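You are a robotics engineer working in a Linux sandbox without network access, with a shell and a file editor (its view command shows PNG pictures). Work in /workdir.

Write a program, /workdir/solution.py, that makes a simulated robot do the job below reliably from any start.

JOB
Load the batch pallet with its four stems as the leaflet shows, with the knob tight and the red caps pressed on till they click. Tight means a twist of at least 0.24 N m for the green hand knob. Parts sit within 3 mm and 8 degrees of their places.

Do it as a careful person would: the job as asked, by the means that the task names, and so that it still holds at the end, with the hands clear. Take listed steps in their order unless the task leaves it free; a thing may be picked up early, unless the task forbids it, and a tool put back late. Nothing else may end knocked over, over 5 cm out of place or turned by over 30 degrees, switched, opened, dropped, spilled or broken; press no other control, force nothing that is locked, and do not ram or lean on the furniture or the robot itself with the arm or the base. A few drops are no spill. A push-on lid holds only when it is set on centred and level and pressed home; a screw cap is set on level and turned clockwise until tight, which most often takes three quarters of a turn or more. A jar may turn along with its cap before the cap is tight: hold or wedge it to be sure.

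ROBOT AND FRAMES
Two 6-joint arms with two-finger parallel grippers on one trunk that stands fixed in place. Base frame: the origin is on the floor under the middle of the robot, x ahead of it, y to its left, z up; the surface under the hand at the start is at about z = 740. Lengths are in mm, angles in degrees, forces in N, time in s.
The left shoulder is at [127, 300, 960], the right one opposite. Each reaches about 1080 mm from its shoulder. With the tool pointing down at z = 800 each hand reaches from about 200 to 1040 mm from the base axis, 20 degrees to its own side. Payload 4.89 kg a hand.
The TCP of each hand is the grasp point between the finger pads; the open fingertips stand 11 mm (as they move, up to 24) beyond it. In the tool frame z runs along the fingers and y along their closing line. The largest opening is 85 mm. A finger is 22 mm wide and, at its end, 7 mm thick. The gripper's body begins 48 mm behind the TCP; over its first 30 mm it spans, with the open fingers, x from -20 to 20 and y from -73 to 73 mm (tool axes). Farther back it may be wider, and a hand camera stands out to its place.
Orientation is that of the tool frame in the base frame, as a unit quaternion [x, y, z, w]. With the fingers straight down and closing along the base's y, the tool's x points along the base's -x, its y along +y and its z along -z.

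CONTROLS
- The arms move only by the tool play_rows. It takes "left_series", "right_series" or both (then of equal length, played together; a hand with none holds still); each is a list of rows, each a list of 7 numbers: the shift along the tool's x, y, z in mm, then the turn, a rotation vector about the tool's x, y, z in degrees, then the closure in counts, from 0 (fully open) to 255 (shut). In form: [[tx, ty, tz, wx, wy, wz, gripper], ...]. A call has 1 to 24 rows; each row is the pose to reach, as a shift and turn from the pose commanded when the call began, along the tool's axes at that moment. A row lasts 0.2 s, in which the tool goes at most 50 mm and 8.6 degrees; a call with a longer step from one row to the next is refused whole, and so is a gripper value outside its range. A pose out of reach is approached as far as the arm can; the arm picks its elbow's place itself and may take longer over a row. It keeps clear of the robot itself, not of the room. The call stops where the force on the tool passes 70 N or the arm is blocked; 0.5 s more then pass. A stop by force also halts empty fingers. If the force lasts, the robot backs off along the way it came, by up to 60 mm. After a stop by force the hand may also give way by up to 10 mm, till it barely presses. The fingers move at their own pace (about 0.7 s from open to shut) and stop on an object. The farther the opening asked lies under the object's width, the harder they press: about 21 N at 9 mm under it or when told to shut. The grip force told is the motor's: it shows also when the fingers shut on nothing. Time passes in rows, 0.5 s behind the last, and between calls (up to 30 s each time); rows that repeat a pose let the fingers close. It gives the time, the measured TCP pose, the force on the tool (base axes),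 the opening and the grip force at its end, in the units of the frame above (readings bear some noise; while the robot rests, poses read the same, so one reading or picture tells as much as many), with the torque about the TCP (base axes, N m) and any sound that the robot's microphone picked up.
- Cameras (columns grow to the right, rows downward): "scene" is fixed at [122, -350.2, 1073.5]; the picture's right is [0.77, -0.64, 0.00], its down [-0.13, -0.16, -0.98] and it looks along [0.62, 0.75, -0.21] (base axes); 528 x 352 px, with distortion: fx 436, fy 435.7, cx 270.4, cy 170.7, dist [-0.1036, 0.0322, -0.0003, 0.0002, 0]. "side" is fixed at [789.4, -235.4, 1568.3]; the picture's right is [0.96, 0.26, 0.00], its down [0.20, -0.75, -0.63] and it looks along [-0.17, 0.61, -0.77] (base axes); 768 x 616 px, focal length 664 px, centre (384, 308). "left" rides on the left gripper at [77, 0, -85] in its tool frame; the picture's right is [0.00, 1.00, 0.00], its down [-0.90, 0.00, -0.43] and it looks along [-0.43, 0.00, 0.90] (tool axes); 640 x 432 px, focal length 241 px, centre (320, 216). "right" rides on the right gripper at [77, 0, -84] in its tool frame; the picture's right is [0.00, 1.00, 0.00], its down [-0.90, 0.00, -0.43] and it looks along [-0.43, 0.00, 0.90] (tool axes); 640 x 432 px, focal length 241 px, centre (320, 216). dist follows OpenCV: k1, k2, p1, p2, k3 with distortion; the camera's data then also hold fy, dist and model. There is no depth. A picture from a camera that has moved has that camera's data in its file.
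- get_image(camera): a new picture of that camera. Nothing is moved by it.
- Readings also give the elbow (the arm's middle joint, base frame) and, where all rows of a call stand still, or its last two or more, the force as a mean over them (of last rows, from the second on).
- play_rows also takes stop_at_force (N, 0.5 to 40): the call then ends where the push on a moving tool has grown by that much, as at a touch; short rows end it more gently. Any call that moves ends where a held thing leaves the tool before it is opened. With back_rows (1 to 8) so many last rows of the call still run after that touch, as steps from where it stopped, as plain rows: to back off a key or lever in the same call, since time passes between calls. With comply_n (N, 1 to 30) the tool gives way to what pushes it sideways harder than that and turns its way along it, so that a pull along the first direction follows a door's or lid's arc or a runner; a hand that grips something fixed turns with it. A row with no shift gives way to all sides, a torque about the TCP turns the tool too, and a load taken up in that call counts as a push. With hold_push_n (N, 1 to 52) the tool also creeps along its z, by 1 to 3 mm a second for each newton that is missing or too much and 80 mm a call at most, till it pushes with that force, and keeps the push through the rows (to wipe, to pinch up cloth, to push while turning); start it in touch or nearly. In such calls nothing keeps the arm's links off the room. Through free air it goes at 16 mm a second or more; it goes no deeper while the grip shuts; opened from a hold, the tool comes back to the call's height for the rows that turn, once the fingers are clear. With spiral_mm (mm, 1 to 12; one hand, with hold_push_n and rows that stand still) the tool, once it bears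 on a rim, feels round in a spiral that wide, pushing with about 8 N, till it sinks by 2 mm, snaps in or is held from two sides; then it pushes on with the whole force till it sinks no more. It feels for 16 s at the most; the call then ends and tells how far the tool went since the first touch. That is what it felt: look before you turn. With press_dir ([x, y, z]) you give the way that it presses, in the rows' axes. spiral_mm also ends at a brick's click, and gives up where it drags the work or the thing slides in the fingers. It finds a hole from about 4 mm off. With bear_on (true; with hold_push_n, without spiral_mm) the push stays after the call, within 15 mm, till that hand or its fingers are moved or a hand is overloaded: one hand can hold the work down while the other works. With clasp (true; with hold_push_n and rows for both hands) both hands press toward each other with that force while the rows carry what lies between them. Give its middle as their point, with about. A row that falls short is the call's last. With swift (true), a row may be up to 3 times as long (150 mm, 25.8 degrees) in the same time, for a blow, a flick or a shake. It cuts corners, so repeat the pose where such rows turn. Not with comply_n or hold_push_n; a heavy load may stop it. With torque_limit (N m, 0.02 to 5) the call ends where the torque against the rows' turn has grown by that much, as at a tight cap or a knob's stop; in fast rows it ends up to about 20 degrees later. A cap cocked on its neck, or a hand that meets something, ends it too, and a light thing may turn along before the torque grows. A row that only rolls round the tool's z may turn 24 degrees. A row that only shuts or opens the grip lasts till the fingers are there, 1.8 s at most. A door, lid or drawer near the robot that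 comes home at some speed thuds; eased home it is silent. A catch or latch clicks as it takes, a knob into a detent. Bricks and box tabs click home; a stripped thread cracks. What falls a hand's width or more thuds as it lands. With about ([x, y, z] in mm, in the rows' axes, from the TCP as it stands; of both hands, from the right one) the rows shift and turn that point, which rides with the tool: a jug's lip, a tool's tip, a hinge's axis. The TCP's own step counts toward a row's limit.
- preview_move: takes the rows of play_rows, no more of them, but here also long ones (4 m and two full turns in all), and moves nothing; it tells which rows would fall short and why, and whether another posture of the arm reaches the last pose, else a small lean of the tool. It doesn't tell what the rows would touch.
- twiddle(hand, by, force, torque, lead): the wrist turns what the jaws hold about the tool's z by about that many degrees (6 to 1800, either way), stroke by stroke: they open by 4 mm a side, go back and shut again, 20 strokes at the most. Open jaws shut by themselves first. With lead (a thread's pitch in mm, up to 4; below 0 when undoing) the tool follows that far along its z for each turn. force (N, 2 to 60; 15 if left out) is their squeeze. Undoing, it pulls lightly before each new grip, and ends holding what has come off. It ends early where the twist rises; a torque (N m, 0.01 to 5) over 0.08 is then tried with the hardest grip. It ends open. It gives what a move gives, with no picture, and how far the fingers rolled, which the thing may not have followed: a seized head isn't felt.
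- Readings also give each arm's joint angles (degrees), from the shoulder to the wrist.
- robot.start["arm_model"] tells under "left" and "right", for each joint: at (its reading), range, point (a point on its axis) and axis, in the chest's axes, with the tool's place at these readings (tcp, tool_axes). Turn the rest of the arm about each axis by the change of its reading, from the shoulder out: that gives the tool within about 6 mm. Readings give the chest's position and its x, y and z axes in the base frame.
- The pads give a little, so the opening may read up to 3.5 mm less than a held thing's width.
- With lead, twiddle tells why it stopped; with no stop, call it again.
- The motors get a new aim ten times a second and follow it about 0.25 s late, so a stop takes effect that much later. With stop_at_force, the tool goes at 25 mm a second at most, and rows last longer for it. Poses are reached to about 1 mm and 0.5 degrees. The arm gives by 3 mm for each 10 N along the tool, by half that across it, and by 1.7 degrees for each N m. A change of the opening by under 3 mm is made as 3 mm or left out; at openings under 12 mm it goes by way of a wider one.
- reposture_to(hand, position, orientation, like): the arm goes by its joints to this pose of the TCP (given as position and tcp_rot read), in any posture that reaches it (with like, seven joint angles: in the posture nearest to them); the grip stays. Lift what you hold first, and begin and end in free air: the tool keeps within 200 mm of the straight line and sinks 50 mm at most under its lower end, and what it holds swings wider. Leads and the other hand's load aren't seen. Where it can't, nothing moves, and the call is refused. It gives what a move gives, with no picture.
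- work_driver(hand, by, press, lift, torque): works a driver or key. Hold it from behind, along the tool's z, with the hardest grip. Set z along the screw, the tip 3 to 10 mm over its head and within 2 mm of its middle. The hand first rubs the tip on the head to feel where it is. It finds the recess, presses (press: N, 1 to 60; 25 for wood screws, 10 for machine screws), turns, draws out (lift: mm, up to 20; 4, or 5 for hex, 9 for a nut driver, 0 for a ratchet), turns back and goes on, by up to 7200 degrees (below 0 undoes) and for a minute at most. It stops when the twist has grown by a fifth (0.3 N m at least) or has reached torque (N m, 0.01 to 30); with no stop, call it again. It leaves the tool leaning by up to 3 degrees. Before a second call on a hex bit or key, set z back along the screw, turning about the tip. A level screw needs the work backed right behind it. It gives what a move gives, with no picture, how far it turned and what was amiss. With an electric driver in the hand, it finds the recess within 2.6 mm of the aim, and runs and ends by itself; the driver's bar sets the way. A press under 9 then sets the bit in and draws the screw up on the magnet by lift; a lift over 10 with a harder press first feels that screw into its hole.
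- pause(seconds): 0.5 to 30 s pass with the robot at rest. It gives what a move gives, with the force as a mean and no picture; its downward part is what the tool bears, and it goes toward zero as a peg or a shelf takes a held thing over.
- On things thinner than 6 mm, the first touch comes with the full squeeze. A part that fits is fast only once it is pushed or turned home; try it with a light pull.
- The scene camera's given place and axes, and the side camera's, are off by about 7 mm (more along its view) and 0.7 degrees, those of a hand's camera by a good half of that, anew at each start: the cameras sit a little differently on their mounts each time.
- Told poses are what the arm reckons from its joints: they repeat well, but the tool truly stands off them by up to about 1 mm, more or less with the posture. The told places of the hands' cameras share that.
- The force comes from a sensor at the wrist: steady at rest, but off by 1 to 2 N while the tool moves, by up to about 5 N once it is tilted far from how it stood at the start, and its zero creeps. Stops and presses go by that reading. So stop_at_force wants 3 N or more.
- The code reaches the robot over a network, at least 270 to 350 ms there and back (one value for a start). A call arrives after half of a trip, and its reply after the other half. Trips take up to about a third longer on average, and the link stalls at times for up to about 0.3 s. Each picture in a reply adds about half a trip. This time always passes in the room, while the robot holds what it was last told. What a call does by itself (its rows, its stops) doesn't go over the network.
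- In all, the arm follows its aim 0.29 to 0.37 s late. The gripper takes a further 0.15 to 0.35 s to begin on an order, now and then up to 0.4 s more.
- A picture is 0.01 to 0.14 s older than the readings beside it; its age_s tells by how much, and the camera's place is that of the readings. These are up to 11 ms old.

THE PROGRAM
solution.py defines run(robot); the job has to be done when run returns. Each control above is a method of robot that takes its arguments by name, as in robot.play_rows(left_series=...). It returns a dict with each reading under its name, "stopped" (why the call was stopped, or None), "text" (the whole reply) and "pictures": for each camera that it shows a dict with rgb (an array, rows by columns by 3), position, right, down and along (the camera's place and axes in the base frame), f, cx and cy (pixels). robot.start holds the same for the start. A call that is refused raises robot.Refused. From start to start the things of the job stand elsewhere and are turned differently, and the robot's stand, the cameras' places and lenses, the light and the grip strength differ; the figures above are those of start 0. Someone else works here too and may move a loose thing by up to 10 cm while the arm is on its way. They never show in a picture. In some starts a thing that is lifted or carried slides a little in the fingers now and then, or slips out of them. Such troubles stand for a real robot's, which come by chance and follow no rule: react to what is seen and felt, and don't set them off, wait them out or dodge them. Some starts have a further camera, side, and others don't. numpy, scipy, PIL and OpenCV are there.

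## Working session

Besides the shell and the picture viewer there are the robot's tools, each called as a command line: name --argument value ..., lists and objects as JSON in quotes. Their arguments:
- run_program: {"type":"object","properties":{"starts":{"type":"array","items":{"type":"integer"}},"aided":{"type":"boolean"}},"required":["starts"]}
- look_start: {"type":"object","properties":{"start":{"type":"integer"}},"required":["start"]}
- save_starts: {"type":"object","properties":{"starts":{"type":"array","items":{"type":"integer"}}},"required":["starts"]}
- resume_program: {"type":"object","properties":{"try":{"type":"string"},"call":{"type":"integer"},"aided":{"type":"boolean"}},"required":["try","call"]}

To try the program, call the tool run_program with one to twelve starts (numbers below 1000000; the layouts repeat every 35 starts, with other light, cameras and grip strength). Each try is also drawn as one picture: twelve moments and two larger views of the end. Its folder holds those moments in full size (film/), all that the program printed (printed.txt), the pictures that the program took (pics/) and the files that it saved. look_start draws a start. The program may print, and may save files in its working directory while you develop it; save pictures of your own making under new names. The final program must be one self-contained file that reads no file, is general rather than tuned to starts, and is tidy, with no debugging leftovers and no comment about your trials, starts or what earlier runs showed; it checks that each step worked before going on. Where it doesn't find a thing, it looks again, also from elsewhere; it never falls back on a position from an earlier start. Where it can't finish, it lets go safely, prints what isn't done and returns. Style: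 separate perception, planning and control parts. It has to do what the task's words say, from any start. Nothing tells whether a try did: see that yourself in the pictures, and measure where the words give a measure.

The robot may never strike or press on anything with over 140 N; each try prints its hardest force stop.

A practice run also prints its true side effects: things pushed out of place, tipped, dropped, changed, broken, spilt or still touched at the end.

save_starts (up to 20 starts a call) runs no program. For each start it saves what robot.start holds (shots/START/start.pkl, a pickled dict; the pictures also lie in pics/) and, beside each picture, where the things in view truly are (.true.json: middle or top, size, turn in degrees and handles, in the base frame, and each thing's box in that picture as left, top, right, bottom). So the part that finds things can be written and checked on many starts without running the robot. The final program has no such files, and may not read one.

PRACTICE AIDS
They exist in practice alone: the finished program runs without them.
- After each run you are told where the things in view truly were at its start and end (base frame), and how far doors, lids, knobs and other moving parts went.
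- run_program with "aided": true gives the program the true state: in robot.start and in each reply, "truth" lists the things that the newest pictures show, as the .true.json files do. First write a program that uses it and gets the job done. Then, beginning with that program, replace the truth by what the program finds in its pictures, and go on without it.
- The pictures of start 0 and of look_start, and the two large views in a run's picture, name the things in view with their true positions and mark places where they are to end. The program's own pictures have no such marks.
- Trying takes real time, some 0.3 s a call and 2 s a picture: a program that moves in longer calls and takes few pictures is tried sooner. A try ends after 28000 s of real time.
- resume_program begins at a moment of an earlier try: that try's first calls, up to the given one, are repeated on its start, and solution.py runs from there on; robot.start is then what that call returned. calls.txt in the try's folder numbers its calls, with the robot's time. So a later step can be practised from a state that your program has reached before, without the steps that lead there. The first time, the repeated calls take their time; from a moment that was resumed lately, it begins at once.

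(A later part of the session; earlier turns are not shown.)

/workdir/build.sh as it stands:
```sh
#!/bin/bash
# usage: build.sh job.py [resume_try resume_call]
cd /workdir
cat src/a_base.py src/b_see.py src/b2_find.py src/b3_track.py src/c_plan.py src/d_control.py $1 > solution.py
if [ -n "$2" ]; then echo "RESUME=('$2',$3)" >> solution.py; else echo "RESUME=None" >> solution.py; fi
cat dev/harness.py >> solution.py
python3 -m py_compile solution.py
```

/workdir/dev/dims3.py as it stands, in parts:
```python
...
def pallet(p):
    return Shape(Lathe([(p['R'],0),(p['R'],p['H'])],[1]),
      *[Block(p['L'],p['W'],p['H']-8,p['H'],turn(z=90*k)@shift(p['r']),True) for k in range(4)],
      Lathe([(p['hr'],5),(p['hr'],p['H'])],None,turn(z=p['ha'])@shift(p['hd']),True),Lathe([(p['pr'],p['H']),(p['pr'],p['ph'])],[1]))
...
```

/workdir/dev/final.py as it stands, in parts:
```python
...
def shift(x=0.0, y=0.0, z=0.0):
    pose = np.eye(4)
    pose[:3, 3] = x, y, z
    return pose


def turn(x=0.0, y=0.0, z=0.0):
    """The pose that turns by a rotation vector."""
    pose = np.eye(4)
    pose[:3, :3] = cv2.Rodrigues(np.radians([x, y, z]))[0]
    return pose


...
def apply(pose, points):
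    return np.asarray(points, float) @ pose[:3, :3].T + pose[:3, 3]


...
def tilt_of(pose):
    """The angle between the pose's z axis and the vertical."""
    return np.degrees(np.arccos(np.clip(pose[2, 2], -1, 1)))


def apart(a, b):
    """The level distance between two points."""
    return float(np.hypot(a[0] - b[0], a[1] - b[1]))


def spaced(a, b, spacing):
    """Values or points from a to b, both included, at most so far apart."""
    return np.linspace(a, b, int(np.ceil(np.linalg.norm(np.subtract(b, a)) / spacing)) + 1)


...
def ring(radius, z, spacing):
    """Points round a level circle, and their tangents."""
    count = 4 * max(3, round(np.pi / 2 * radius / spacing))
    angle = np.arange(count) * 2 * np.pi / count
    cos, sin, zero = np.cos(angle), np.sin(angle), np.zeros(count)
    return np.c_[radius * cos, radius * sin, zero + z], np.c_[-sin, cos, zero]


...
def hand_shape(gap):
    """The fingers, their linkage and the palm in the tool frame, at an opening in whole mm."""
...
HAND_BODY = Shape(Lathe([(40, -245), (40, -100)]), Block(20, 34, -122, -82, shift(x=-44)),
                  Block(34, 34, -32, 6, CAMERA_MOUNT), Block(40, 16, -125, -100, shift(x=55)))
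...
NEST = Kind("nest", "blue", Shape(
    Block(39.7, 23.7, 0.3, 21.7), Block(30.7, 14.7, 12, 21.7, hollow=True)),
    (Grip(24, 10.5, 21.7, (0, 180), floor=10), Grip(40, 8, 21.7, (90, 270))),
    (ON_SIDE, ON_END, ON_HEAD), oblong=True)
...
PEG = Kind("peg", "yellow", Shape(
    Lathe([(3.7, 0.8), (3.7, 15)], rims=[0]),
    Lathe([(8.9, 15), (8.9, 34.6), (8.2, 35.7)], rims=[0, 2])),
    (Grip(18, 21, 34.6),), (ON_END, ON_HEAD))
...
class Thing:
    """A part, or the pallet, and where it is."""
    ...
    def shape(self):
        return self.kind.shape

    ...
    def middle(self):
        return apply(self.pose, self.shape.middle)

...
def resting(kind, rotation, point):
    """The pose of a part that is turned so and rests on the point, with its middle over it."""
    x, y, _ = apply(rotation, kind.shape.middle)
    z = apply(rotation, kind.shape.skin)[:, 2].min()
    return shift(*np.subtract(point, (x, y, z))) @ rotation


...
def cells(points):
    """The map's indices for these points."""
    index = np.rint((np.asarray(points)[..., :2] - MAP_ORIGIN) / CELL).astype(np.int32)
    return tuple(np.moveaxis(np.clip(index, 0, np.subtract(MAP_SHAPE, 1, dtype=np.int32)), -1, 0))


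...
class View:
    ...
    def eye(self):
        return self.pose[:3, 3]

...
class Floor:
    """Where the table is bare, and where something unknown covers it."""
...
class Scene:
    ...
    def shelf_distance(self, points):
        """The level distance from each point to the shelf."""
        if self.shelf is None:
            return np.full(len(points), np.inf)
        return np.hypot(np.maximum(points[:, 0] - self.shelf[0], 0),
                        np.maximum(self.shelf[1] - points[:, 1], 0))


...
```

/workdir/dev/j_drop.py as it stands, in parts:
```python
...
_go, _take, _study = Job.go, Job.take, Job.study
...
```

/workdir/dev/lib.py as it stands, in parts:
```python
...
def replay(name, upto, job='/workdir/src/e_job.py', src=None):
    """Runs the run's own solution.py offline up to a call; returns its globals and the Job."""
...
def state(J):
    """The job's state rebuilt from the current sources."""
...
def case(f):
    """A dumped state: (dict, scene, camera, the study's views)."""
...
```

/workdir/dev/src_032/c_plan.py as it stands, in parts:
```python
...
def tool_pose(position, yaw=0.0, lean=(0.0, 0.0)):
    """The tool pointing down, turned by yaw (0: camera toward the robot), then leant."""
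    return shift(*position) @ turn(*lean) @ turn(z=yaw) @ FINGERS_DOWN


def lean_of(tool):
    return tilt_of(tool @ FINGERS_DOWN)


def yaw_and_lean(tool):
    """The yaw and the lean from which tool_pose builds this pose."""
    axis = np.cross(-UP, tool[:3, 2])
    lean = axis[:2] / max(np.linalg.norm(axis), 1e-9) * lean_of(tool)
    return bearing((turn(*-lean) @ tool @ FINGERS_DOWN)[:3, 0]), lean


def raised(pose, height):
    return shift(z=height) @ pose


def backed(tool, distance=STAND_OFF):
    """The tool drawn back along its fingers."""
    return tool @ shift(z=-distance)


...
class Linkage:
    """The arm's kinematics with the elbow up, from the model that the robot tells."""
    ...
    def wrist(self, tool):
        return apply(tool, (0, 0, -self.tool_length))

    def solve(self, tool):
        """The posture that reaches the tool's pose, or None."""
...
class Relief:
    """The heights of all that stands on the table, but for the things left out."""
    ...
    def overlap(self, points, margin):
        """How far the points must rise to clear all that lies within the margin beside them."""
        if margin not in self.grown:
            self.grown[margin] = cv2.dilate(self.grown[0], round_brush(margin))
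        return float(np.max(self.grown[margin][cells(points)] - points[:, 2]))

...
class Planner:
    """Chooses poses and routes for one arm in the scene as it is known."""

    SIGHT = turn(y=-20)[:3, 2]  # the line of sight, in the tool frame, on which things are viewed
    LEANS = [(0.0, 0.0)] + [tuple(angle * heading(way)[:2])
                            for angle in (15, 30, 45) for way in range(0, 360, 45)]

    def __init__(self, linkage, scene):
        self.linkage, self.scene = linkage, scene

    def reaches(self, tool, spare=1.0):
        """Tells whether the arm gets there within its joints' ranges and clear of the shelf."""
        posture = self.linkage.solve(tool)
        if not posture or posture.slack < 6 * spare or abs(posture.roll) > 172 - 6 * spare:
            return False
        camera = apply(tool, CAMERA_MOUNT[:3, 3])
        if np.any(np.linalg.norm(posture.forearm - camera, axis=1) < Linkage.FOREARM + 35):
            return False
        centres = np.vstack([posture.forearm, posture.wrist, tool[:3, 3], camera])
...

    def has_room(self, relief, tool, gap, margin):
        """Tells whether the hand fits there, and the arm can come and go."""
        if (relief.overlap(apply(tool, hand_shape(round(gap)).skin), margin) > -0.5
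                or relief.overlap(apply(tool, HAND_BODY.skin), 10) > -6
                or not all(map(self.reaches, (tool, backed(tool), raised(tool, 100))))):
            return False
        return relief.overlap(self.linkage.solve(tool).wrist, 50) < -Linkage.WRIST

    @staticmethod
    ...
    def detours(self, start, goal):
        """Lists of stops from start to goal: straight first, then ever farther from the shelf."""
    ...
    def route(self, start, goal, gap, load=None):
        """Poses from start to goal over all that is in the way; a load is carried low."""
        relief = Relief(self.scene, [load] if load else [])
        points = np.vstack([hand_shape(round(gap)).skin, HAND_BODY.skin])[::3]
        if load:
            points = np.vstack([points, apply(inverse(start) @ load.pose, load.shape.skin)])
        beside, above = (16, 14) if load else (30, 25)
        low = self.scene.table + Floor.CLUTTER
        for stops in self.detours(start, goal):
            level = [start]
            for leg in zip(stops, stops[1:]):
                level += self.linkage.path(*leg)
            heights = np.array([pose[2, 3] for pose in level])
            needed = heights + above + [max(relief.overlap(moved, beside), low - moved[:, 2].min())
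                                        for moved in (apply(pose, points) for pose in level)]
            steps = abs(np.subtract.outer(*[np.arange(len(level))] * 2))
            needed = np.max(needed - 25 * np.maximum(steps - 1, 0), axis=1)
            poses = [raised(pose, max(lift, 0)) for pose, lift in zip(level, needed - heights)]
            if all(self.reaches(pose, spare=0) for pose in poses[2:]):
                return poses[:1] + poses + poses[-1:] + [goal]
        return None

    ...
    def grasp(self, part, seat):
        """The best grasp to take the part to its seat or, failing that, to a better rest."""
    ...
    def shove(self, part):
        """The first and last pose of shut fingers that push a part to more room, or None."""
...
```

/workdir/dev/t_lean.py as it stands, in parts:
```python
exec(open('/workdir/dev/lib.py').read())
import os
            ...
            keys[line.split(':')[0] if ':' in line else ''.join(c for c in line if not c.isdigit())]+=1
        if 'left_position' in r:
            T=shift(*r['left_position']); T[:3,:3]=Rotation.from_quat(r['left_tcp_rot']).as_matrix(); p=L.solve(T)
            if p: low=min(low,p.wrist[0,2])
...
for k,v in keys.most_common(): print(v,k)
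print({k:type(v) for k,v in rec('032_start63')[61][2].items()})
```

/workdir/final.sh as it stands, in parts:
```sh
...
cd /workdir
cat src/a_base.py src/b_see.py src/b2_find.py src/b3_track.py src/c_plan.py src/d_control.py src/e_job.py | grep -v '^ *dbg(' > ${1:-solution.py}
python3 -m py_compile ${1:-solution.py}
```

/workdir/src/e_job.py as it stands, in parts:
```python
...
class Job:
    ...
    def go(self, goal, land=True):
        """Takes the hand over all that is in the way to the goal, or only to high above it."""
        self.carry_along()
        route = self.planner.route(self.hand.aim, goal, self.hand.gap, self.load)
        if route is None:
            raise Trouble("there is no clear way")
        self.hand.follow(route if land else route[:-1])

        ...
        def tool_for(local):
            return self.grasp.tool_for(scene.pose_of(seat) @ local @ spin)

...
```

```bash
cd /workdir; cp dev/src_032/e_job.py src/e_job.py; python3 - <<'E'
p='src/c_plan.py'
s=open(p).read()
def sub(a,b):
    global s
    assert s.count(a)==1,a
    s=s.replace(a,b)
sub('''                            for angle in (15, 30, 45) for way in range(0, 360, 45)]

''','''                            for angle in (15, 30, 45) for way in range(0, 360, 45)]
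    # The underside of a ball that takes in any of the arm's lower joints, with room to spare.
    JOINT = np.vstack([ring(85 * np.sin(angle), -85 * np.cos(angle), 12)[0]
                       for angle in spaced(0, np.pi / 2, 0.14)])

''')
sub('''    def has_room(self, relief, tool, gap, margin):
        """Tells whether the hand fits there, and the arm can come and go."""
        if (relief.overlap(apply(tool, hand_shape(round(gap)).skin), margin) > -0.5
                or relief.overlap(apply(tool, HAND_BODY.skin), 10) > -6
                or not all(map(self.reaches, (tool, backed(tool), raised(tool, 100))))):
            return False
        return relief.overlap(self.linkage.solve(tool).wrist, 50) < -Linkage.WRIST
''','''    def arm_overlap(self, relief, tool):
        """How far the tool must rise for the forearm and the wrist to clear all on the table."""
        posture = self.linkage.solve(tool)
        if not posture:
            return -np.inf
        housing = (posture.forearm[-1] + posture.wrist[0]) / 2
        centres = np.vstack([posture.forearm[-5:], housing, posture.wrist])
        return relief.overlap(np.vstack(centres[:, None] + self.JOINT), 10)

    def has_room(self, relief, tool, gap, margin):
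        """Tells whether the hand fits there, and the arm can come and go."""
        return (relief.overlap(apply(tool, hand_shape(round(gap)).skin), margin) <= -0.5
                and relief.overlap(apply(tool, HAND_BODY.skin), 10) <= -6
                and all(self.reaches(pose) and self.arm_overlap(relief, pose) <= 0
                        for pose in (tool, backed(tool), raised(tool, 100))))
''')
sub('''                                        for moved in (apply(pose, points) for pose in level)]
''','''                                        for moved in (apply(pose, points) for pose in level)]
            needed = np.maximum(needed, heights + [self.arm_overlap(relief, p) for p in level])
''')
open(p,'w').write(s)
E
ls runs/*/state_*.pkl | sed 's/.*_//' | sort | uniq -c; nproc
cat > dev/t_arm2.py <<'E'
exec(open('/workdir/dev/lib.py').read())
import time
np.set_printoptions(precision=0,suppress=True,linewidth=200)
G,J,log=replay('032_start63',56)
sc,cam,load=state(J)
P=Planner(Linkage(log[0][2],'left'),sc)
rel=Relief(sc)
for i in range(57,65):
    r=log[i][2]
    T=shift(*r['left_position']); T[:3,:3]=Rotation.from_quat(r['left_tcp_rot']).as_matrix()
    print(i,round(P.arm_overlap(rel,T)))
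seat=sc.seats[1]
for part in sc.loose:
    if part.kind is NEST:
        t=time.time(); g=P.grasp(part,seat)
        print(part.middle, g and (yaw_and_lean(g.tool_for(part.pose)),g.direct,g.opening), round(time.time()-t,1))
E
python3 dev/t_arm2.py
```

```text
    264 study.pkl
2
57 -97
58 19Traceback (most recent call last):
  File "/workdir/dev/t_arm2.py", line 10, in <module>
    T=shift(*r['left_position']); T[:3,:3]=Rotation.from_quat(r['left_tcp_rot']).as_matrix()
             ~^^^^^^^^^^^^^^^^^
KeyError: 'left_position'
```

```bash
cd /workdir; sed -i 's/for i in range(57,65):/for i in (57,58,60,61,62,63):/' dev/t_arm2.py; python3 dev/t_arm2.py
```

```text
57 -97
58 19
60 27
61 52
62 37
63 32
[759. 637. 751.] ((np.float64(20.040597547202015), array([ 0., -0.])), np.True_, 41) 0.1
[704. 437. 751.] ((np.float64(61.888245712519435), array([-26.,  14.])), np.True_, 37) 0.1
[846. 644. 751.] ((np.float64(-32.99260716627222), array([-0., -0.])), np.True_, 41) 0.0
```

```bash
cd /workdir; cat > dev/t_arm3.py <<'E'
exec(open('/workdir/dev/lib.py').read())
import time,sys
from collections import Counter
np.set_printoptions(precision=0,suppress=True,linewidth=200)
NewPlanner=Planner
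O=dict(globals()); exec(compile(open('/workdir/dev/src_032/c_plan.py').read(),'old','exec'),O)
rng=np.random.default_rng(int(sys.argv[1])); tot=Counter()
for name in sys.argv[2:]:
    f=sorted(glob.glob(f'/workdir/runs/{name}*/state_*_study.pkl'))
    D,sc,cam,views=case(f[len(f)//2])
    L=Linkage(D['start'],'left'); Pn,Po=NewPlanner(L,sc),O['Planner'](L,sc)
    n=0
    while n<22:
        seat=[s for s in sc.seats if not s.part and (not s.base or s.base.part)]
        seat=seat[rng.integers(len(seat))]; kind=seat.kind
        rests=[np.eye(4),*kind.tumbles]
        spot=np.r_[sc.pallet.middle[:2]+rng.uniform(-260,260,2),sc.table]
        part=Thing(kind,resting(kind,turn(z=rng.uniform(0,360))@rests[rng.integers(len(rests))],spot))
        skin=apply(part.pose,kind.shape.skin); rel=Relief(sc)
        if rel.overlap(np.c_[skin[:,:2],np.full(len(skin),sc.table+1)],2)>0 or not sc.floor.open[cells(skin)].all() or spot[0]<340: continue
        n+=1; sc.loose.append(part); res=[]
        for P in (Po,Pn):
            g=P.grasp(part,seat)
            if g:
                T=g.tool_for(part.pose)
                res.append(('direct' if g.direct else 'stand' if g.rest[2,2]>.5 else 'lay', round(lean_of(T)), round(Pn.arm_overlap(Relief(sc,[part]),T)), P.route(tool_pose((560,300,980)),backed(T),g.opening) is not None))
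            else: res.append(('shove' if P.shove(part) else 'none',0,0,True))
        sc.loose.remove(part); tot[res[0][0],res[1][0],res[1][3]]+=1
        if res[0][0]!=res[1][0] or not res[1][3] or res[1][0]=='none': print(name,kind.name,part.middle,round(tilt_of(part.pose)),round(apart(spot,sc.pallet.middle)),res,flush=True)
print(tot)
E
ls -d runs/*/state_*_study.pkl | cut -d/ -f2 | sort | uniq -c | tr '\n' ' '
(timeout 550 python3 dev/t_arm3.py 1 025_start28 025_start20 024_start22 024_start17 > dev/o1.txt 2>&1 &  timeout 550 python3 dev/t_arm3.py 2 025_start25 024_start23 025_start26 024_start18 > dev/o2.txt 2>&1; wait); cat dev/o1.txt dev/o2.txt
```

```text
      6 023_start17      29 023_start18      22 023_start19       4 023_start21      32 024_start17      12 024_start21      12 024_start22      43 024_start23      20 025_start20      16 025_start25      36 025_start26      19 025_start28       5 026_start20       4 027_start20       3 028_start20       1 030_start20 025_start20 cap [735. 447. 749.] 0 98 [('none', 0, 0, True), ('none', 0, 0, True)]
Counter({('lay', 'lay', True): 44, ('direct', 'direct', True): 25, ('stand', 'stand', True): 16, ('shove', 'shove', True): 2, ('none', 'none', True): 1})
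024_start23 peg [874. 644. 758.] 0 335 [('direct', 20, -101, False), ('direct', 20, -101, False)]
Traceback (most recent call last):
  File "/workdir/dev/t_arm3.py", line 10, in <module>
    D,sc,cam,views=case(f[len(f)//2])
                        ~^^^^^^^^^^^
IndexError: list index out of range
```

```bash
cd /workdir; cat > dev/t_arm4.py <<'E'
exec(open('/workdir/dev/lib.py').read())
np.set_printoptions(precision=0,suppress=True,linewidth=200)
f=sorted(glob.glob(f'/workdir/runs/024_start23*/state_*_study.pkl'))
D,sc,cam,views=case(f[len(f)//2])
L=Linkage(D['start'],'left'); P=Planner(L,sc)
print(L.base, sc.shelf)
part=Thing(PEG,resting(PEG,np.eye(4),(874,644,sc.table))); sc.loose.append(part)
g=P.grasp(part,sc.seats[-1]); T=g.tool_for(part.pose); print(T[:3,3],yaw_and_lean(T))
start=tool_pose((560,300,980)); goal=backed(T)
old=P.reaches
def spy(tool,spare=1.0):
    ok=old(tool,spare)
    if not ok:
        p=L.solve(tool); print('  fails',tool[:3,3],yaw_and_lean(tool),p and (round(p.slack),round(p.roll),sc.shelf_distance(p.forearm)-L.FOREARM))
    return ok
P.reaches=spy
print(P.route(start,goal,g.opening) is not None)
for h in (0,50,100,150,200,250): p=L.solve(raised(T,h)); print(h,p and round(p.slack))
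E
python3 dev/t_arm4.py
```

```text
[ 60. 420. 960.] [ 44. 596.]
[874. 650. 784.] (np.float64(-90.00000000000001), array([-20.,   0.]))
  fails [ 856.  648. 1055.] (np.float64(-84.70588235294117), array([-19.,   0.])) None
  fails [ 863.  483. 1146.] (np.float64(-88.3719331479063), array([-17.,   3.])) None
  fails [ 870.  380. 1150.] (np.float64(-96.17337796427528), array([-17.,   6.])) None
  fails [ 850.  223. 1122.] (np.float64(-107.73141883689198), array([-15.,   9.])) None
  fails [ 860.  373. 1127.] (np.float64(-89.76181943332358), array([-16.,   5.])) None
False
0 51
50 45
100 35
150 23
200 8
250 None
```

```bash
cd /workdir; python3 - <<'E'
p='src/c_plan.py'
s=open(p).read()
def sub(a,b):
    global s
    assert s.count(a)==1,a
    s=s.replace(a,b)
sub('''        beside, above = (16, 14) if load else (30, 25)
        low = self.scene.table + Floor.CLUTTER
        for stops in self.detours(start, goal):
''','''        clearances = [(16, 14)] if load else [(30, 25), (16, 14)]
        low = self.scene.table + Floor.CLUTTER
        for (beside, above), stops in product(clearances, self.detours(start, goal)):
''')
open(p,'w').write(s)
E
python3 dev/t_arm4.py | tail -9; timeout 500 python3 dev/t_arm3.py 3 025_start26 023_start18 023_start19 025_start28; sed -n '/def route/,/return None/p' src/c_plan.py
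```

```text
  fails [ 850.  223. 1122.] (np.float64(-107.73141883689198), array([-15.,   9.])) None
  fails [ 860.  373. 1127.] (np.float64(-89.76181943332358), array([-16.,   5.])) None
True
0 51
50 45
100 35
150 23
200 8
250 None
023_start19 washer [887. 340. 744.] 0 123 [('none', 0, 0, True), ('none', 0, 0, True)]
Counter({('direct', 'direct', True): 40, ('lay', 'lay', True): 28, ('stand', 'stand', True): 16, ('shove', 'shove', True): 3, ('none', 'none', True): 1})
    def route(self, start, goal, gap, load=None):
        """Poses from start to goal over all that is in the way; a load is carried low."""
        relief = Relief(self.scene, [load] if load else [])
        points = np.vstack([hand_shape(round(gap)).skin, HAND_BODY.skin])[::3]
        if load:
            points = np.vstack([points, apply(inverse(start) @ load.pose, load.shape.skin)])
        clearances = [(16, 14)] if load else [(30, 25), (16, 14)]
        low = self.scene.table + Floor.CLUTTER
        for (beside, above), stops in product(clearances, self.detours(start, goal)):
            level = [start]
            for leg in zip(stops, stops[1:]):
                level += self.linkage.path(*leg)
            heights = np.array([pose[2, 3] for pose in level])
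            needed = heights + above + [max(relief.overlap(moved, beside), low - moved[:, 2].min())
                                        for moved in (apply(pose, points) for pose in level)]
            needed = np.maximum(needed, heights + [self.arm_overlap(relief, p) for p in level])
            steps = abs(np.subtract.outer(*[np.arange(len(level))] * 2))
            needed = np.max(needed - 25 * np.maximum(steps - 1, 0), axis=1)
            poses = [raised(pose, max(lift, 0)) for pose, lift in zip(level, needed - heights)]
            if all(self.reaches(pose, spare=0) for pose in poses[2:]):
                return poses[:1] + poses + poses[-1:] + [goal]
        return None
```

```bash
cd /workdir; ./build.sh src/e_job.py
```

```text
(no output)
```

run_program --starts '[133,168,121,132,104,80,82,83,85,87,88,89]'

```text
start 133: the program ran to its end; ended at 842 s after 343 calls; force stops 0; side effects: none; picture: runs/034_start133/film.png
truly, at the start (base frame, mm): round batch pallet middle [468.0, 308.0, 780.0], turned 62.0 degrees; blue stem nest middle [596.0, 541.0, 751.0], turned -161.0 degrees; blasted stem middle [648.0, 466.0, 780.0], turned 67.0 degrees; blue stem nest middle [846.0, 645.0, 751.0], turned 148.0 degrees; blasted stem middle [807.0, 71.0, 780.0], turned 4.0 degrees; blue stem nest middle [759.0, 637.0, 751.0], turned -160.0 degrees; blasted stem middle [604.0, 21.0, 780.0], turned -7.0 degrees; blue stem nest middle [705.0, 437.0, 751.0], turned -118.0 degrees; blasted stem middle [566.0, 126.0, 780.0], turned 28.0 degrees; black clamp disc middle [548.0, 766.0, 750.0], turned -135.0 degrees; thick brass washer middle [497.0, 460.0, 744.0], turned -100.0 degrees; yellow batch peg middle [626.0, 185.0, 758.0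], turned 73.0 degrees; red masking cap middle [534.0, 608.0, 748.0], turned 87.0 degrees; red masking cap middle [670.0, -9.0, 748.0], turned 104.0 degrees; red masking cap middle [524.0, 66.0, 748.0], turned 113.0 degrees; red masking cap middle [619.0, 255.0, 748.0], turned -15.0 degrees
truly, at the end (base frame, mm): round batch pallet middle [468.0, 308.0, 780.0], turned 62.0 degrees; blue stem nest middle [494.0, 356.0, 765.0], turned -118.0 degrees; blasted stem middle [420.0, 334.0, 806.0], turned -29.0 degrees; blue stem nest middle [516.0, 282.0, 765.0], turned 152.0 degrees; blasted stem middle [516.0, 281.0, 806.0], turned -28.0 degrees; blue stem nest middle [442.0, 259.0, 765.0], turned -118.0 degrees; blasted stem middle [442.0, 259.0, 806.0], turned 62.0 degrees; blue stem nest middle [419.0, 334.0, 765.0], turned 152.0 degrees; blasted stem middle [494.0, 355.0, 806.0], turned 62.0 degrees; black clamp disc middle [468.0, 308.0, 788.0], turned -138.0 degrees; thick brass washer middle [468.0, 308.0, 802.0], turned -105.0 degrees; yellow batch peg middle [533.0, 327.0, 766.0], turned 75.0 degrees; red masking cap middle [442.0, 260.0, 842.0], turned 101.0 degrees; red masking cap middle [516.0, 281.0, 842.0], turned 126.0 degrees; red masking cap middle [420.0, 334.0, 842.0], turned 71.0 degrees; red masking cap middle [494.0, 355.0, 842.0], turned 1.0 degrees
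The pallet is loaded.

start 168: the program ran to its end; ended at 1135 s after 473 calls; force stops 0; side effects: none; picture: runs/034_start168/film.png
truly, at the start (base frame, mm): round batch pallet middle [468.0, 308.0, 780.0], turned 62.0 degrees; blue stem nest middle [596.0, 541.0, 751.0], turned -161.0 degrees; blasted stem middle [648.0, 466.0, 780.0], turned 67.0 degrees; blue stem nest middle [846.0, 645.0, 751.0], turned 148.0 degrees; blasted stem middle [807.0, 71.0, 780.0], turned 4.0 degrees; blue stem nest middle [759.0, 637.0, 751.0], turned -160.0 degrees; blasted stem middle [604.0, 21.0, 780.0], turned -7.0 degrees; blue stem nest middle [705.0, 437.0, 751.0], turned -118.0 degrees; blasted stem middle [566.0, 126.0, 780.0], turned 28.0 degrees; black clamp disc middle [548.0, 766.0, 750.0], turned -135.0 degrees; thick brass washer middle [497.0, 460.0, 744.0], turned -100.0 degrees; yellow batch peg middle [626.0, 185.0, 758.0], turned 73.0 degrees; red masking cap middle [534.0, 608.0, 748.0], turned 87.0 degrees; red masking cap middle [670.0, -9.0, 748.0], turned 104.0 degrees; red masking cap middle [524.0, 66.0, 748.0], turned 113.0 degrees; red masking cap middle [619.0, 255.0, 748.0], turned -15.0 degrees
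truly, at the end (base frame, mm): round batch pallet middle [468.0, 308.0, 780.0], turned 62.0 degrees; blue stem nest middle [494.0, 356.0, 765.0], turned -118.0 degrees; blasted stem middle [420.0, 334.0, 806.0], turned -28.0 degrees; blue stem nest middle [516.0, 282.0, 765.0], turned 151.0 degrees; blasted stem middle [516.0, 282.0, 806.0], turned -29.0 degrees; blue stem nest middle [442.0, 259.0, 765.0], turned -118.0 degrees; blasted stem middle [442.0, 259.0, 806.0], turned 62.0 degrees; blue stem nest middle [420.0, 334.0, 765.0], turned 152.0 degrees; blasted stem middle [494.0, 356.0, 806.0], turned 62.0 degrees; black clamp disc middle [468.0, 308.0, 788.0], turned -138.0 degrees; thick brass washer middle [468.0, 308.0, 802.0], turned -104.0 degrees; yellow batch peg middle [533.0, 327.0, 766.0], turned 75.0 degrees; red masking cap middle [442.0, 259.0, 842.0], turned 110.0 degrees; red masking cap middle [516.0, 282.0, 842.0], turned 145.0 degrees; red masking cap middle [420.0, 334.0, 842.0], turned 150.0 degrees; red masking cap middle [494.0, 356.0, 842.0], turned 23.0 degrees
The pallet is loaded.

start 121: the program ran to its end; ended at 1013 s after 410 calls; force stops 0; side effects: none; picture: runs/034_start121/film.png
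truly, at the start (base frame, mm): round batch pallet middle [727.0, 404.0, 780.0], turned -74.0 degrees; blue stem nest middle [694.0, 648.0, 751.0], turned 147.0 degrees; blasted stem middle [594.0, 357.0, 780.0], turned -100.0 degrees; blue stem nest middle [809.0, 569.0, 751.0], turned 88.0 degrees; blasted stem middle [532.0, 365.0, 780.0], turned 13.0 degrees; blue stem nest middle [853.0, 679.0, 751.0], turned -126.0 degrees; blasted stem middle [556.0, 247.0, 780.0], turned -97.0 degrees; blue stem nest middle [704.0, 560.0, 751.0], turned -84.0 degrees; blasted stem middle [608.0, 183.0, 780.0], turned 74.0 degrees; black clamp disc middle [729.0, 762.0, 750.0], turned -92.0 degrees; thick brass washer middle [619.0, 708.0, 744.0], turned -92.0 degrees; yellow batch peg middle [852.0, 112.0, 749.0], turned 128.0 degrees; red masking cap middle [843.0, 209.0, 748.0], turned 120.0 degrees; red masking cap middle [551.0, 170.0, 748.0], turned -87.0 degrees; red masking cap middle [546.0, 468.0, 748.0], turned -78.0 degrees; red masking cap middle [586.0, 81.0, 748.0], turned 39.0 degrees
truly, at the end (base frame, mm): round batch pallet middle [727.0, 404.0, 780.0], turned -74.0 degrees; blue stem nest middle [711.0, 457.0, 765.0], turned 106.0 degrees; blasted stem middle [742.0, 352.0, 806.0], turned 107.0 degrees; blue stem nest middle [780.0, 420.0, 765.0], turned 16.0 degrees; blasted stem middle [780.0, 420.0, 806.0], turned 16.0 degrees; blue stem nest middle [674.0, 389.0, 765.0], turned -163.0 degrees; blasted stem middle [711.0, 457.0, 806.0], turned 105.0 degrees; blue stem nest middle [742.0, 352.0, 765.0], turned 107.0 degrees; blasted stem middle [674.0, 389.0, 806.0], turned 16.0 degrees; black clamp disc middle [727.0, 404.0, 788.0], turned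 -126.0 degrees; thick brass washer middle [727.0, 405.0, 802.0], turned -126.0 degrees; yellow batch peg middle [694.0, 344.0, 766.0], turned 167.0 degrees; red masking cap middle [780.0, 420.0, 842.0], turned 130.0 degrees; red masking cap middle [711.0, 457.0, 842.0], turned -21.0 degrees; red masking cap middle [742.0, 352.0, 842.0], turned -76.0 degrees; red masking cap middle [675.0, 389.0, 842.0], turned 66.0 degrees
The pallet is loaded.

start 132: the program ran to its end; ended at 1074 s after 421 calls; force stops 0; side effects: none; picture: runs/034_start132/film.png
truly, at the start (base frame, mm): round batch pallet middle [619.0, 410.0, 780.0], turned -65.0 degrees; blue stem nest middle [592.0, 568.0, 751.0], turned 66.0 degrees; blasted stem middle [408.0, 314.0, 780.0], turned 152.0 degrees; blue stem nest middle [690.0, 575.0, 751.0], turned 19.0 degrees; blasted stem middle [418.0, 50.0, 780.0], turned 138.0 degrees; blue stem nest middle [639.0, 718.0, 751.0], turned 139.0 degrees; blasted stem middle [383.0, 227.0, 780.0], turned 85.0 degrees; blue stem nest middle [423.0, 394.0, 751.0], turned 81.0 degrees; blasted stem middle [530.0, -35.0, 780.0], turned -88.0 degrees; black clamp disc middle [333.0, 529.0, 750.0], turned -169.0 degrees; thick brass washer middle [678.0, 655.0, 744.0], turned -70.0 degrees; yellow batch peg middle [569.0, 228.0, 758.0], turned -28.0 degrees; red masking cap middle [458.0, 329.0, 748.0], turned -32.0 degrees; red masking cap middle [517.0, 601.0, 748.0], turned -112.0 degrees; red masking cap middle [422.0, 112.0, 748.0], turned -66.0 degrees; red masking cap middle [345.0, 205.0, 748.0], turned -94.0 degrees
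truly, at the end (base frame, mm): round batch pallet middle [619.0, 410.0, 780.0], turned -65.0 degrees; blue stem nest middle [641.0, 361.0, 765.0], turned -65.0 degrees; blasted stem middle [641.0, 361.0, 806.0], turned 115.0 degrees; blue stem nest middle [669.0, 433.0, 765.0], turned 25.0 degrees; blasted stem middle [596.0, 461.0, 806.0], turned 114.0 degrees; blue stem nest middle [569.0, 387.0, 765.0], turned -156.0 degrees; blasted stem middle [669.0, 433.0, 806.0], turned 25.0 degrees; blue stem nest middle [596.0, 461.0, 765.0], turned -66.0 degrees; blasted stem middle [569.0, 388.0, 806.0], turned -156.0 degrees; black clamp disc middle [619.0, 411.0, 788.0], turned 165.0 degrees; thick brass washer middle [618.0, 411.0, 802.0], turned -98.0 degrees; yellow batch peg middle [595.0, 346.0, 766.0], turned 26.0 degrees; red masking cap middle [641.0, 361.0, 842.0], turned -36.0 degrees; red masking cap middle [669.0, 433.0, 842.0], turned -123.0 degrees; red masking cap middle [569.0, 388.0, 842.0], turned -37.0 degrees; red masking cap middle [596.0, 461.0, 842.0], turned -51.0 degrees
Looking again: a part is no longer where it was.
Looking again: the stem didn't go into its seat.
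The pallet is loaded.

start 104: the program ran to its end; ended at 1057 s after 410 calls; force stops 0; side effects: none; picture: runs/034_start104/film.png
truly, at the start (base frame, mm): round batch pallet middle [634.0, 407.0, 780.0], turned 175.0 degrees; blue stem nest middle [626.0, 595.0, 751.0], turned -155.0 degrees; blasted stem middle [487.0, 317.0, 780.0], turned 177.0 degrees; blue stem nest middle [626.0, 689.0, 751.0], turned 112.0 degrees; blasted stem middle [633.0, 106.0, 751.0], turned -132.0 degrees; blue stem nest middle [430.0, 502.0, 751.0], turned 67.0 degrees; blasted stem middle [785.0, 481.0, 780.0], turned -87.0 degrees; blue stem nest middle [784.0, 691.0, 751.0], turned 161.0 degrees; blasted stem middle [431.0, 263.0, 780.0], turned -94.0 degrees; black clamp disc middle [454.0, 606.0, 750.0], turned -89.0 degrees; thick brass washer middle [569.0, 715.0, 744.0], turned 76.0 degrees; yellow batch peg middle [639.0, 220.0, 758.0], turned 101.0 degrees; red masking cap middle [497.0, 182.0, 748.0], turned 42.0 degrees; red masking cap middle [766.0, 105.0, 748.0], turned 91.0 degrees; red masking cap middle [578.0, 251.0, 748.0], turned 23.0 degrees; red masking cap middle [602.0, 146.0, 748.0], turned -107.0 degrees
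truly, at the end (base frame, mm): round batch pallet middle [634.0, 407.0, 780.0], turned 175.0 degrees; blue stem nest middle [579.0, 411.0, 765.0], turned 175.0 degrees; blasted stem middle [629.0, 352.0, 806.0], turned -95.0 degrees; blue stem nest middle [689.0, 402.0, 765.0], turned 175.0 degrees; blasted stem middle [639.0, 462.0, 806.0], turned 85.0 degrees; blue stem nest middle [629.0, 352.0, 765.0], turned 85.0 degrees; blasted stem middle [580.0, 411.0, 806.0], turned 176.0 degrees; blue stem nest middle [639.0, 462.0, 765.0], turned -95.0 degrees; blasted stem middle [688.0, 402.0, 806.0], turned 175.0 degrees; black clamp disc middle [634.0, 407.0, 788.0], turned -74.0 degrees; thick brass washer middle [634.0, 407.0, 802.0], turned 88.0 degrees; yellow batch peg middle [590.0, 459.0, 766.0], turned 36.0 degrees; red masking cap middle [629.0, 352.0, 842.0], turned 61.0 degrees; red masking cap middle [639.0, 461.0, 842.0], turned 110.0 degrees; red masking cap middle [580.0, 411.0, 842.0], turned 49.0 degrees; red masking cap middle [688.0, 402.0, 842.0], turned -87.0 degrees
Looking again: a part is no longer where it was.
The pallet is loaded.

start 80: the program ran to its end; ended at 1071 s after 436 calls; force stops 0; side effects: none; picture: runs/034_start80/film.png
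truly, at the start (base frame, mm): round batch pallet middle [603.0, 494.0, 780.0], turned 2.0 degrees; blue stem nest middle [455.0, 725.0, 751.0], turned -2.0 degrees; blasted stem middle [450.0, 92.0, 780.0], turned 142.0 degrees; blue stem nest middle [544.0, 632.0, 751.0], turned 32.0 degrees; blasted stem middle [472.0, 425.0, 780.0], turned 160.0 degrees; blue stem nest middle [421.0, 470.0, 751.0], turned -75.0 degrees; blasted stem middle [527.0, 123.0, 780.0], turned -33.0 degrees; blue stem nest middle [620.0, 904.0, 751.0], turned 32.0 degrees; blasted stem middle [678.0, 190.0, 780.0], turned 56.0 degrees; black clamp disc middle [717.0, 859.0, 750.0], turned 162.0 degrees; thick brass washer middle [554.0, 774.0, 744.0], turned 60.0 degrees; yellow batch peg middle [435.0, 325.0, 758.0], turned 149.0 degrees; red masking cap middle [740.0, 326.0, 748.0], turned -45.0 degrees; red masking cap middle [562.0, 324.0, 748.0], turned -108.0 degrees; red masking cap middle [355.0, 300.0, 748.0], turned -7.0 degrees; red masking cap middle [467.0, 203.0, 748.0], turned -136.0 degrees
truly, at the end (base frame, mm): round batch pallet middle [603.0, 494.0, 780.0], turned 2.0 degrees; blue stem nest middle [548.0, 492.0, 765.0], turned 1.0 degrees; blasted stem middle [604.0, 439.0, 806.0], turned -89.0 degrees; blue stem nest middle [658.0, 495.0, 765.0], turned 2.0 degrees; blasted stem middle [658.0, 495.0, 806.0], turned -179.0 degrees; blue stem nest middle [601.0, 549.0, 765.0], turned 92.0 degrees; blasted stem middle [548.0, 493.0, 806.0], turned 1.0 degrees; blue stem nest middle [604.0, 439.0, 765.0], turned 92.0 degrees; blasted stem middle [601.0, 549.0, 806.0], turned 92.0 degrees; black clamp disc middle [603.0, 494.0, 789.0], turned -175.0 degrees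; thick brass washer middle [603.0, 494.0, 803.0], turned 82.0 degrees; yellow batch peg middle [652.0, 447.0, 766.0], turned -90.0 degrees; red masking cap middle [601.0, 549.0, 842.0], turned -22.0 degrees; red masking cap middle [658.0, 495.0, 842.0], turned -87.0 degrees; red masking cap middle [548.0, 493.0, 843.0], turned 20.0 degrees; red masking cap middle [604.0, 440.0, 842.0], turned -115.0 degrees
Looking again: the part slipped out of the fingers.
Looking again: the part slipped out of the fingers.
The pallet is loaded.

start 82: the program ran to its end; ended at 878 s after 352 calls; force stops 0; side effects: none; picture: runs/034_start82/film.png
truly, at the start (base frame, mm): round batch pallet middle [713.0, 411.0, 780.0], turned -89.0 degrees; blue stem nest middle [584.0, 335.0, 751.0], turned -83.0 degrees; blasted stem middle [588.0, 78.0, 780.0], turned -25.0 degrees; blue stem nest middle [748.0, 691.0, 751.0], turned 100.0 degrees; blasted stem middle [490.0, 179.0, 780.0], turned 26.0 degrees; blue stem nest middle [446.0, 524.0, 751.0], turned 126.0 degrees; blasted stem middle [492.0, 379.0, 780.0], turned 37.0 degrees; blue stem nest middle [821.0, 716.0, 751.0], turned 113.0 degrees; blasted stem middle [906.0, 158.0, 780.0], turned -164.0 degrees; black clamp disc middle [768.0, 580.0, 750.0], turned -78.0 degrees; thick brass washer middle [625.0, 734.0, 744.0], turned -38.0 degrees; yellow batch peg middle [672.0, 141.0, 758.0], turned -86.0 degrees; red masking cap middle [621.0, 569.0, 748.0], turned 160.0 degrees; red masking cap middle [630.0, 171.0, 748.0], turned -35.0 degrees; red masking cap middle [772.0, 98.0, 748.0], turned -33.0 degrees; red masking cap middle [675.0, 217.0, 748.0], turned -60.0 degrees
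truly, at the end (base frame, mm): round batch pallet middle [713.0, 411.0, 780.0], turned -89.0 degrees; blue stem nest middle [714.0, 356.0, 765.0], turned -89.0 degrees; blasted stem middle [658.0, 410.0, 806.0], turned 1.0 degrees; blue stem nest middle [768.0, 412.0, 765.0], turned 1.0 degrees; blasted stem middle [712.0, 466.0, 806.0], turned 91.0 degrees; blue stem nest middle [712.0, 466.0, 765.0], turned -89.0 degrees; blasted stem middle [714.0, 357.0, 806.0], turned 91.0 degrees; blue stem nest middle [658.0, 410.0, 765.0], turned -179.0 degrees; blasted stem middle [767.0, 412.0, 806.0], turned -179.0 degrees; black clamp disc middle [713.0, 411.0, 788.0], turned -58.0 degrees; thick brass washer middle [713.0, 411.0, 802.0], turned -18.0 degrees; yellow batch peg middle [666.0, 362.0, 766.0], turned -55.0 degrees; red masking cap middle [714.0, 357.0, 842.0], turned 171.0 degrees; red masking cap middle [712.0, 466.0, 842.0], turned -165.0 degrees; red masking cap middle [658.0, 410.0, 842.0], turned -10.0 degrees; red masking cap middle [767.0, 412.0, 842.0], turned -19.0 degrees
The pallet is loaded.

start 83: the program ran to its end; ended at 1039 s after 409 calls; force stops 0; side effects: none; picture: runs/034_start83/film.png
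truly, at the start (base frame, mm): round batch pallet middle [694.0, 340.0, 780.0], turned 167.0 degrees; blue stem nest middle [727.0, 579.0, 751.0], turned -140.0 degrees; blasted stem middle [677.0, 193.0, 780.0], turned 73.0 degrees; blue stem nest middle [769.0, 488.0, 751.0], turned -124.0 degrees; blasted stem middle [904.0, 330.0, 780.0], turned 13.0 degrees; blue stem nest middle [728.0, 677.0, 751.0], turned -120.0 degrees; blasted stem middle [707.0, 146.0, 780.0], turned -2.0 degrees; blue stem nest middle [926.0, 274.0, 751.0], turned 44.0 degrees; blasted stem middle [943.0, 135.0, 780.0], turned -55.0 degrees; black clamp disc middle [888.0, 552.0, 750.0], turned -87.0 degrees; thick brass washer middle [898.0, 454.0, 744.0], turned -167.0 degrees; yellow batch peg middle [626.0, 47.0, 758.0], turned 38.0 degrees; red masking cap middle [857.0, 358.0, 748.0], turned 83.0 degrees; red masking cap middle [750.0, 187.0, 748.0], turned -157.0 degrees; red masking cap middle [522.0, 231.0, 748.0], turned 172.0 degrees; red masking cap middle [572.0, 96.0, 748.0], turned -43.0 degrees
truly, at the end (base frame, mm): round batch pallet middle [694.0, 340.0, 780.0], turned 167.0 degrees; blue stem nest middle [748.0, 327.0, 765.0], turned 167.0 degrees; blasted stem middle [641.0, 351.0, 806.0], turned -14.0 degrees; blue stem nest middle [641.0, 352.0, 765.0], turned 167.0 degrees; blasted stem middle [747.0, 327.0, 806.0], turned -12.0 degrees; blue stem nest middle [707.0, 393.0, 765.0], turned 77.0 degrees; blasted stem middle [682.0, 286.0, 806.0], turned 77.0 degrees; blue stem nest middle [682.0, 286.0, 765.0], turned 77.0 degrees; blasted stem middle [707.0, 393.0, 806.0], turned 77.0 degrees; black clamp disc middle [694.0, 340.0, 788.0], turned -82.0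 degrees; thick brass washer middle [694.0, 340.0, 802.0], turned -161.0 degrees; yellow batch peg middle [658.0, 397.0, 766.0], turned -32.0 degrees; red masking cap middle [682.0, 286.0, 842.0], turned 76.0 degrees; red masking cap middle [641.0, 351.0, 842.0], turned -136.0 degrees; red masking cap middle [747.0, 327.0, 842.0], turned 163.0 degrees; red masking cap middle [707.0, 393.0, 842.0], turned -25.0 degrees
Looking again: the fingers got no proper hold of the nest.
Looking again: the part slipped out of the fingers.
The pallet is loaded.

start 85: the program ran to its end; ended at 1068 s after 426 calls; force stops 0; side effects: none; picture: runs/034_start85/film.png
truly, at the start (base frame, mm): round batch pallet middle [536.0, 465.0, 780.0], turned 139.0 degrees; blue stem nest middle [547.0, 772.0, 751.0], turned -36.0 degrees; blasted stem middle [580.0, 275.0, 780.0], turned 36.0 degrees; blue stem nest middle [518.0, 643.0, 751.0], turned 19.0 degrees; blasted stem middle [382.0, 271.0, 780.0], turned 168.0 degrees; blue stem nest middle [716.0, 483.0, 751.0], turned 34.0 degrees; blasted stem middle [670.0, 164.0, 780.0], turned -140.0 degrees; blue stem nest middle [465.0, 860.0, 751.0], turned -31.0 degrees; blasted stem middle [750.0, 169.0, 780.0], turned -145.0 degrees; black clamp disc middle [660.0, 700.0, 750.0], turned -103.0 degrees; thick brass washer middle [730.0, 785.0, 744.0], turned -11.0 degrees; yellow batch peg middle [695.0, 390.0, 758.0], turned -121.0 degrees; red masking cap middle [743.0, 415.0, 748.0], turned -171.0 degrees; red masking cap middle [509.0, 290.0, 748.0], turned -6.0 degrees; red masking cap middle [358.0, 376.0, 748.0], turned 87.0 degrees; red masking cap middle [693.0, 101.0, 748.0], turned -134.0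 degrees
truly, at the end (base frame, mm): round batch pallet middle [536.0, 465.0, 780.0], turned 139.0 degrees; blue stem nest middle [578.0, 429.0, 765.0], turned -40.0 degrees; blasted stem middle [494.0, 501.0, 806.0], turned -40.0 degrees; blue stem nest middle [494.0, 501.0, 765.0], turned -40.0 degrees; blasted stem middle [500.0, 423.0, 806.0], turned -130.0 degrees; blue stem nest middle [500.0, 423.0, 765.0], turned 49.0 degrees; blasted stem middle [577.0, 429.0, 806.0], turned 140.0 degrees; blue stem nest middle [572.0, 506.0, 765.0], turned 49.0 degrees; blasted stem middle [572.0, 506.0, 806.0], turned -131.0 degrees; black clamp disc middle [536.0, 465.0, 788.0], turned -107.0 degrees; thick brass washer middle [535.0, 465.0, 802.0], turned -18.0 degrees; yellow batch peg middle [531.0, 532.0, 766.0], turned 139.0 degrees; red masking cap middle [577.0, 429.0, 842.0], turned 150.0 degrees; red masking cap middle [494.0, 501.0, 842.0], turned 5.0 degrees; red masking cap middle [500.0, 423.0, 842.0], turned 82.0 degrees; red masking cap middle [572.0, 506.0, 842.0], turned -111.0 degrees
Looking again: a part is no longer where it was.
Looking again: a part is no longer where it was.
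The pallet is loaded.

start 87: the program ran to its end; ended at 912 s after 357 calls; force stops 0; side effects: none; picture: runs/034_start87/film.png
truly, at the start (base frame, mm): round batch pallet middle [655.0, 404.0, 780.0], turned -97.0 degrees; blue stem nest middle [665.0, 619.0, 751.0], turned 120.0 degrees; blasted stem middle [720.0, 78.0, 780.0], turned 158.0 degrees; blue stem nest middle [585.0, 586.0, 751.0], turned -90.0 degrees; blasted stem middle [523.0, 376.0, 780.0], turned 144.0 degrees; blue stem nest middle [601.0, 704.0, 751.0], turned 174.0 degrees; blasted stem middle [559.0, 117.0, 780.0], turned 31.0 degrees; blue stem nest middle [727.0, 676.0, 751.0], turned 141.0 degrees; blasted stem middle [597.0, 192.0, 780.0], turned -145.0 degrees; black clamp disc middle [843.0, 771.0, 750.0], turned -143.0 degrees; thick brass washer middle [548.0, 653.0, 744.0], turned -105.0 degrees; yellow batch peg middle [608.0, 254.0, 758.0], turned -48.0 degrees; red masking cap middle [770.0, 127.0, 748.0], turned -143.0 degrees; red masking cap middle [388.0, 64.0, 748.0], turned 40.0 degrees; red masking cap middle [567.0, 249.0, 748.0], turned -86.0 degrees; red masking cap middle [406.0, 319.0, 748.0], turned 153.0 degrees
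truly, at the end (base frame, mm): round batch pallet middle [655.0, 404.0, 780.0], turned -97.0 degrees; blue stem nest middle [710.0, 397.0, 765.0], turned 173.0 degrees; blasted stem middle [600.0, 411.0, 806.0], turned 173.0 degrees; blue stem nest middle [648.0, 349.0, 765.0], turned -97.0 degrees; blasted stem middle [648.0, 350.0, 806.0], turned -96.0 degrees; blue stem nest middle [600.0, 411.0, 765.0], turned 173.0 degrees; blasted stem middle [661.0, 459.0, 806.0], turned 83.0 degrees; blue stem nest middle [661.0, 459.0, 765.0], turned -97.0 degrees; blasted stem middle [709.0, 397.0, 806.0], turned 174.0 degrees; black clamp disc middle [655.0, 404.0, 788.0], turned -125.0 degrees; thick brass washer middle [655.0, 404.0, 802.0], turned -94.0 degrees; yellow batch peg middle [601.0, 362.0, 766.0], turned -23.0 degrees; red masking cap middle [661.0, 459.0, 842.0], turned -77.0 degrees; red masking cap middle [601.0, 411.0, 842.0], turned -35.0 degrees; red masking cap middle [648.0, 350.0, 842.0], turned -70.0 degrees; red masking cap middle [709.0, 397.0, 842.0], turned 164.0 degrees
The pallet is loaded.

start 88: the program ran to its end; ended at 880 s after 344 calls; force stops 0; side effects: none; picture: runs/034_start88/film.png
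truly, at the start (base frame, mm): round batch pallet middle [530.0, 414.0, 780.0], turned -175.0 degrees; blue stem nest middle [539.0, 269.0, 751.0], turned 12.0 degrees; blasted stem middle [617.0, 135.0, 780.0], turned 22.0 degrees; blue stem nest middle [707.0, 639.0, 751.0], turned -50.0 degrees; blasted stem middle [776.0, 380.0, 780.0], turned -93.0 degrees; blue stem nest middle [555.0, 758.0, 751.0], turned 96.0 degrees; blasted stem middle [563.0, 158.0, 780.0], turned 103.0 degrees; blue stem nest middle [636.0, 690.0, 751.0], turned 74.0 degrees; blasted stem middle [681.0, 311.0, 780.0], turned -125.0 degrees; black clamp disc middle [695.0, 416.0, 750.0], turned -81.0 degrees; thick brass washer middle [729.0, 532.0, 744.0], turned 81.0 degrees; yellow batch peg middle [723.0, 23.0, 758.0], turned -128.0 degrees; red masking cap middle [776.0, 72.0, 748.0], turned -52.0 degrees; red masking cap middle [603.0, 282.0, 748.0], turned -29.0 degrees; red masking cap middle [843.0, 112.0, 748.0], turned 51.0 degrees; red masking cap middle [484.0, 213.0, 748.0], turned -56.0 degrees
truly, at the end (base frame, mm): round batch pallet middle [530.0, 414.0, 780.0], turned -175.0 degrees; blue stem nest middle [475.0, 409.0, 765.0], turned 5.0 degrees; blasted stem middle [525.0, 469.0, 806.0], turned 94.0 degrees; blue stem nest middle [535.0, 359.0, 765.0], turned 95.0 degrees; blasted stem middle [534.0, 359.0, 806.0], turned -86.0 degrees; blue stem nest middle [525.0, 469.0, 765.0], turned 95.0 degrees; blasted stem middle [585.0, 418.0, 806.0], turned -176.0 degrees; blue stem nest middle [585.0, 418.0, 765.0], turned 4.0 degrees; blasted stem middle [475.0, 409.0, 806.0], turned -174.0 degrees; black clamp disc middle [530.0, 414.0, 788.0], turned -57.0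 degrees; thick brass washer middle [530.0, 413.0, 802.0], turned 106.0 degrees; yellow batch peg middle [478.0, 458.0, 766.0], turned 177.0 degrees; red masking cap middle [585.0, 418.0, 842.0], turned -35.0 degrees; red masking cap middle [475.0, 409.0, 842.0], turned -8.0 degrees; red masking cap middle [525.0, 468.0, 842.0], turned -79.0 degrees; red masking cap middle [534.0, 359.0, 842.0], turned -37.0 degrees
The pallet is loaded.

start 89: the program ran to its end; ended at 1100 s after 436 calls; force stops 0; side effects: none; picture: runs/034_start89/film.png
truly, at the start (base frame, mm): round batch pallet middle [778.0, 393.0, 780.0], turned -79.0 degrees; blue stem nest middle [618.0, 522.0, 751.0], turned 88.0 degrees; blasted stem middle [697.0, 106.0, 780.0], turned -101.0 degrees; blue stem nest middle [611.0, 349.0, 751.0], turned 117.0 degrees; blasted stem middle [624.0, 284.0, 780.0], turned 54.0 degrees; blue stem nest middle [836.0, 699.0, 751.0], turned -23.0 degrees; blasted stem middle [531.0, 111.0, 780.0], turned 106.0 degrees; blue stem nest middle [560.0, 704.0, 751.0], turned 39.0 degrees; blasted stem middle [650.0, 203.0, 780.0], turned 142.0 degrees; black clamp disc middle [765.0, 560.0, 750.0], turned -98.0 degrees; thick brass washer middle [669.0, 627.0, 744.0], turned -161.0 degrees; yellow batch peg middle [738.0, 249.0, 758.0], turned 101.0 degrees; red masking cap middle [826.0, 105.0, 748.0], turned -3.0 degrees; red masking cap middle [551.0, 41.0, 748.0], turned -98.0 degrees; red masking cap middle [674.0, 7.0, 748.0], turned 150.0 degrees; red masking cap middle [677.0, 253.0, 748.0], turned -130.0 degrees
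truly, at the end (base frame, mm): round batch pallet middle [778.0, 393.0, 780.0], turned -79.0 degrees; blue stem nest middle [832.0, 403.0, 765.0], turned 10.0 degrees; blasted stem middle [768.0, 447.0, 806.0], turned 100.0 degrees; blue stem nest middle [788.0, 338.0, 765.0], turned 101.0 degrees; blasted stem middle [788.0, 339.0, 806.0], turned -79.0 degrees; blue stem nest middle [768.0, 447.0, 765.0], turned -80.0 degrees; blasted stem middle [723.0, 383.0, 806.0], turned -170.0 degrees; blue stem nest middle [723.0, 383.0, 765.0], turned 11.0 degrees; blasted stem middle [831.0, 403.0, 806.0], turned -171.0 degrees; black clamp disc middle [778.0, 393.0, 788.0], turned -68.0 degrees; thick brass washer middle [778.0, 393.0, 802.0], turned 158.0 degrees; yellow batch peg middle [739.0, 336.0, 766.0], turned 157.0 degrees; red masking cap middle [831.0, 403.0, 842.0], turned 19.0 degrees; red masking cap middle [724.0, 383.0, 842.0], turned -62.0 degrees; red masking cap middle [768.0, 447.0, 842.0], turned 94.0 degrees; red masking cap middle [788.0, 339.0, 842.0], turned -96.0 degrees
Looking again: the fingers got no proper hold of the nest.
The pallet is loaded.
```

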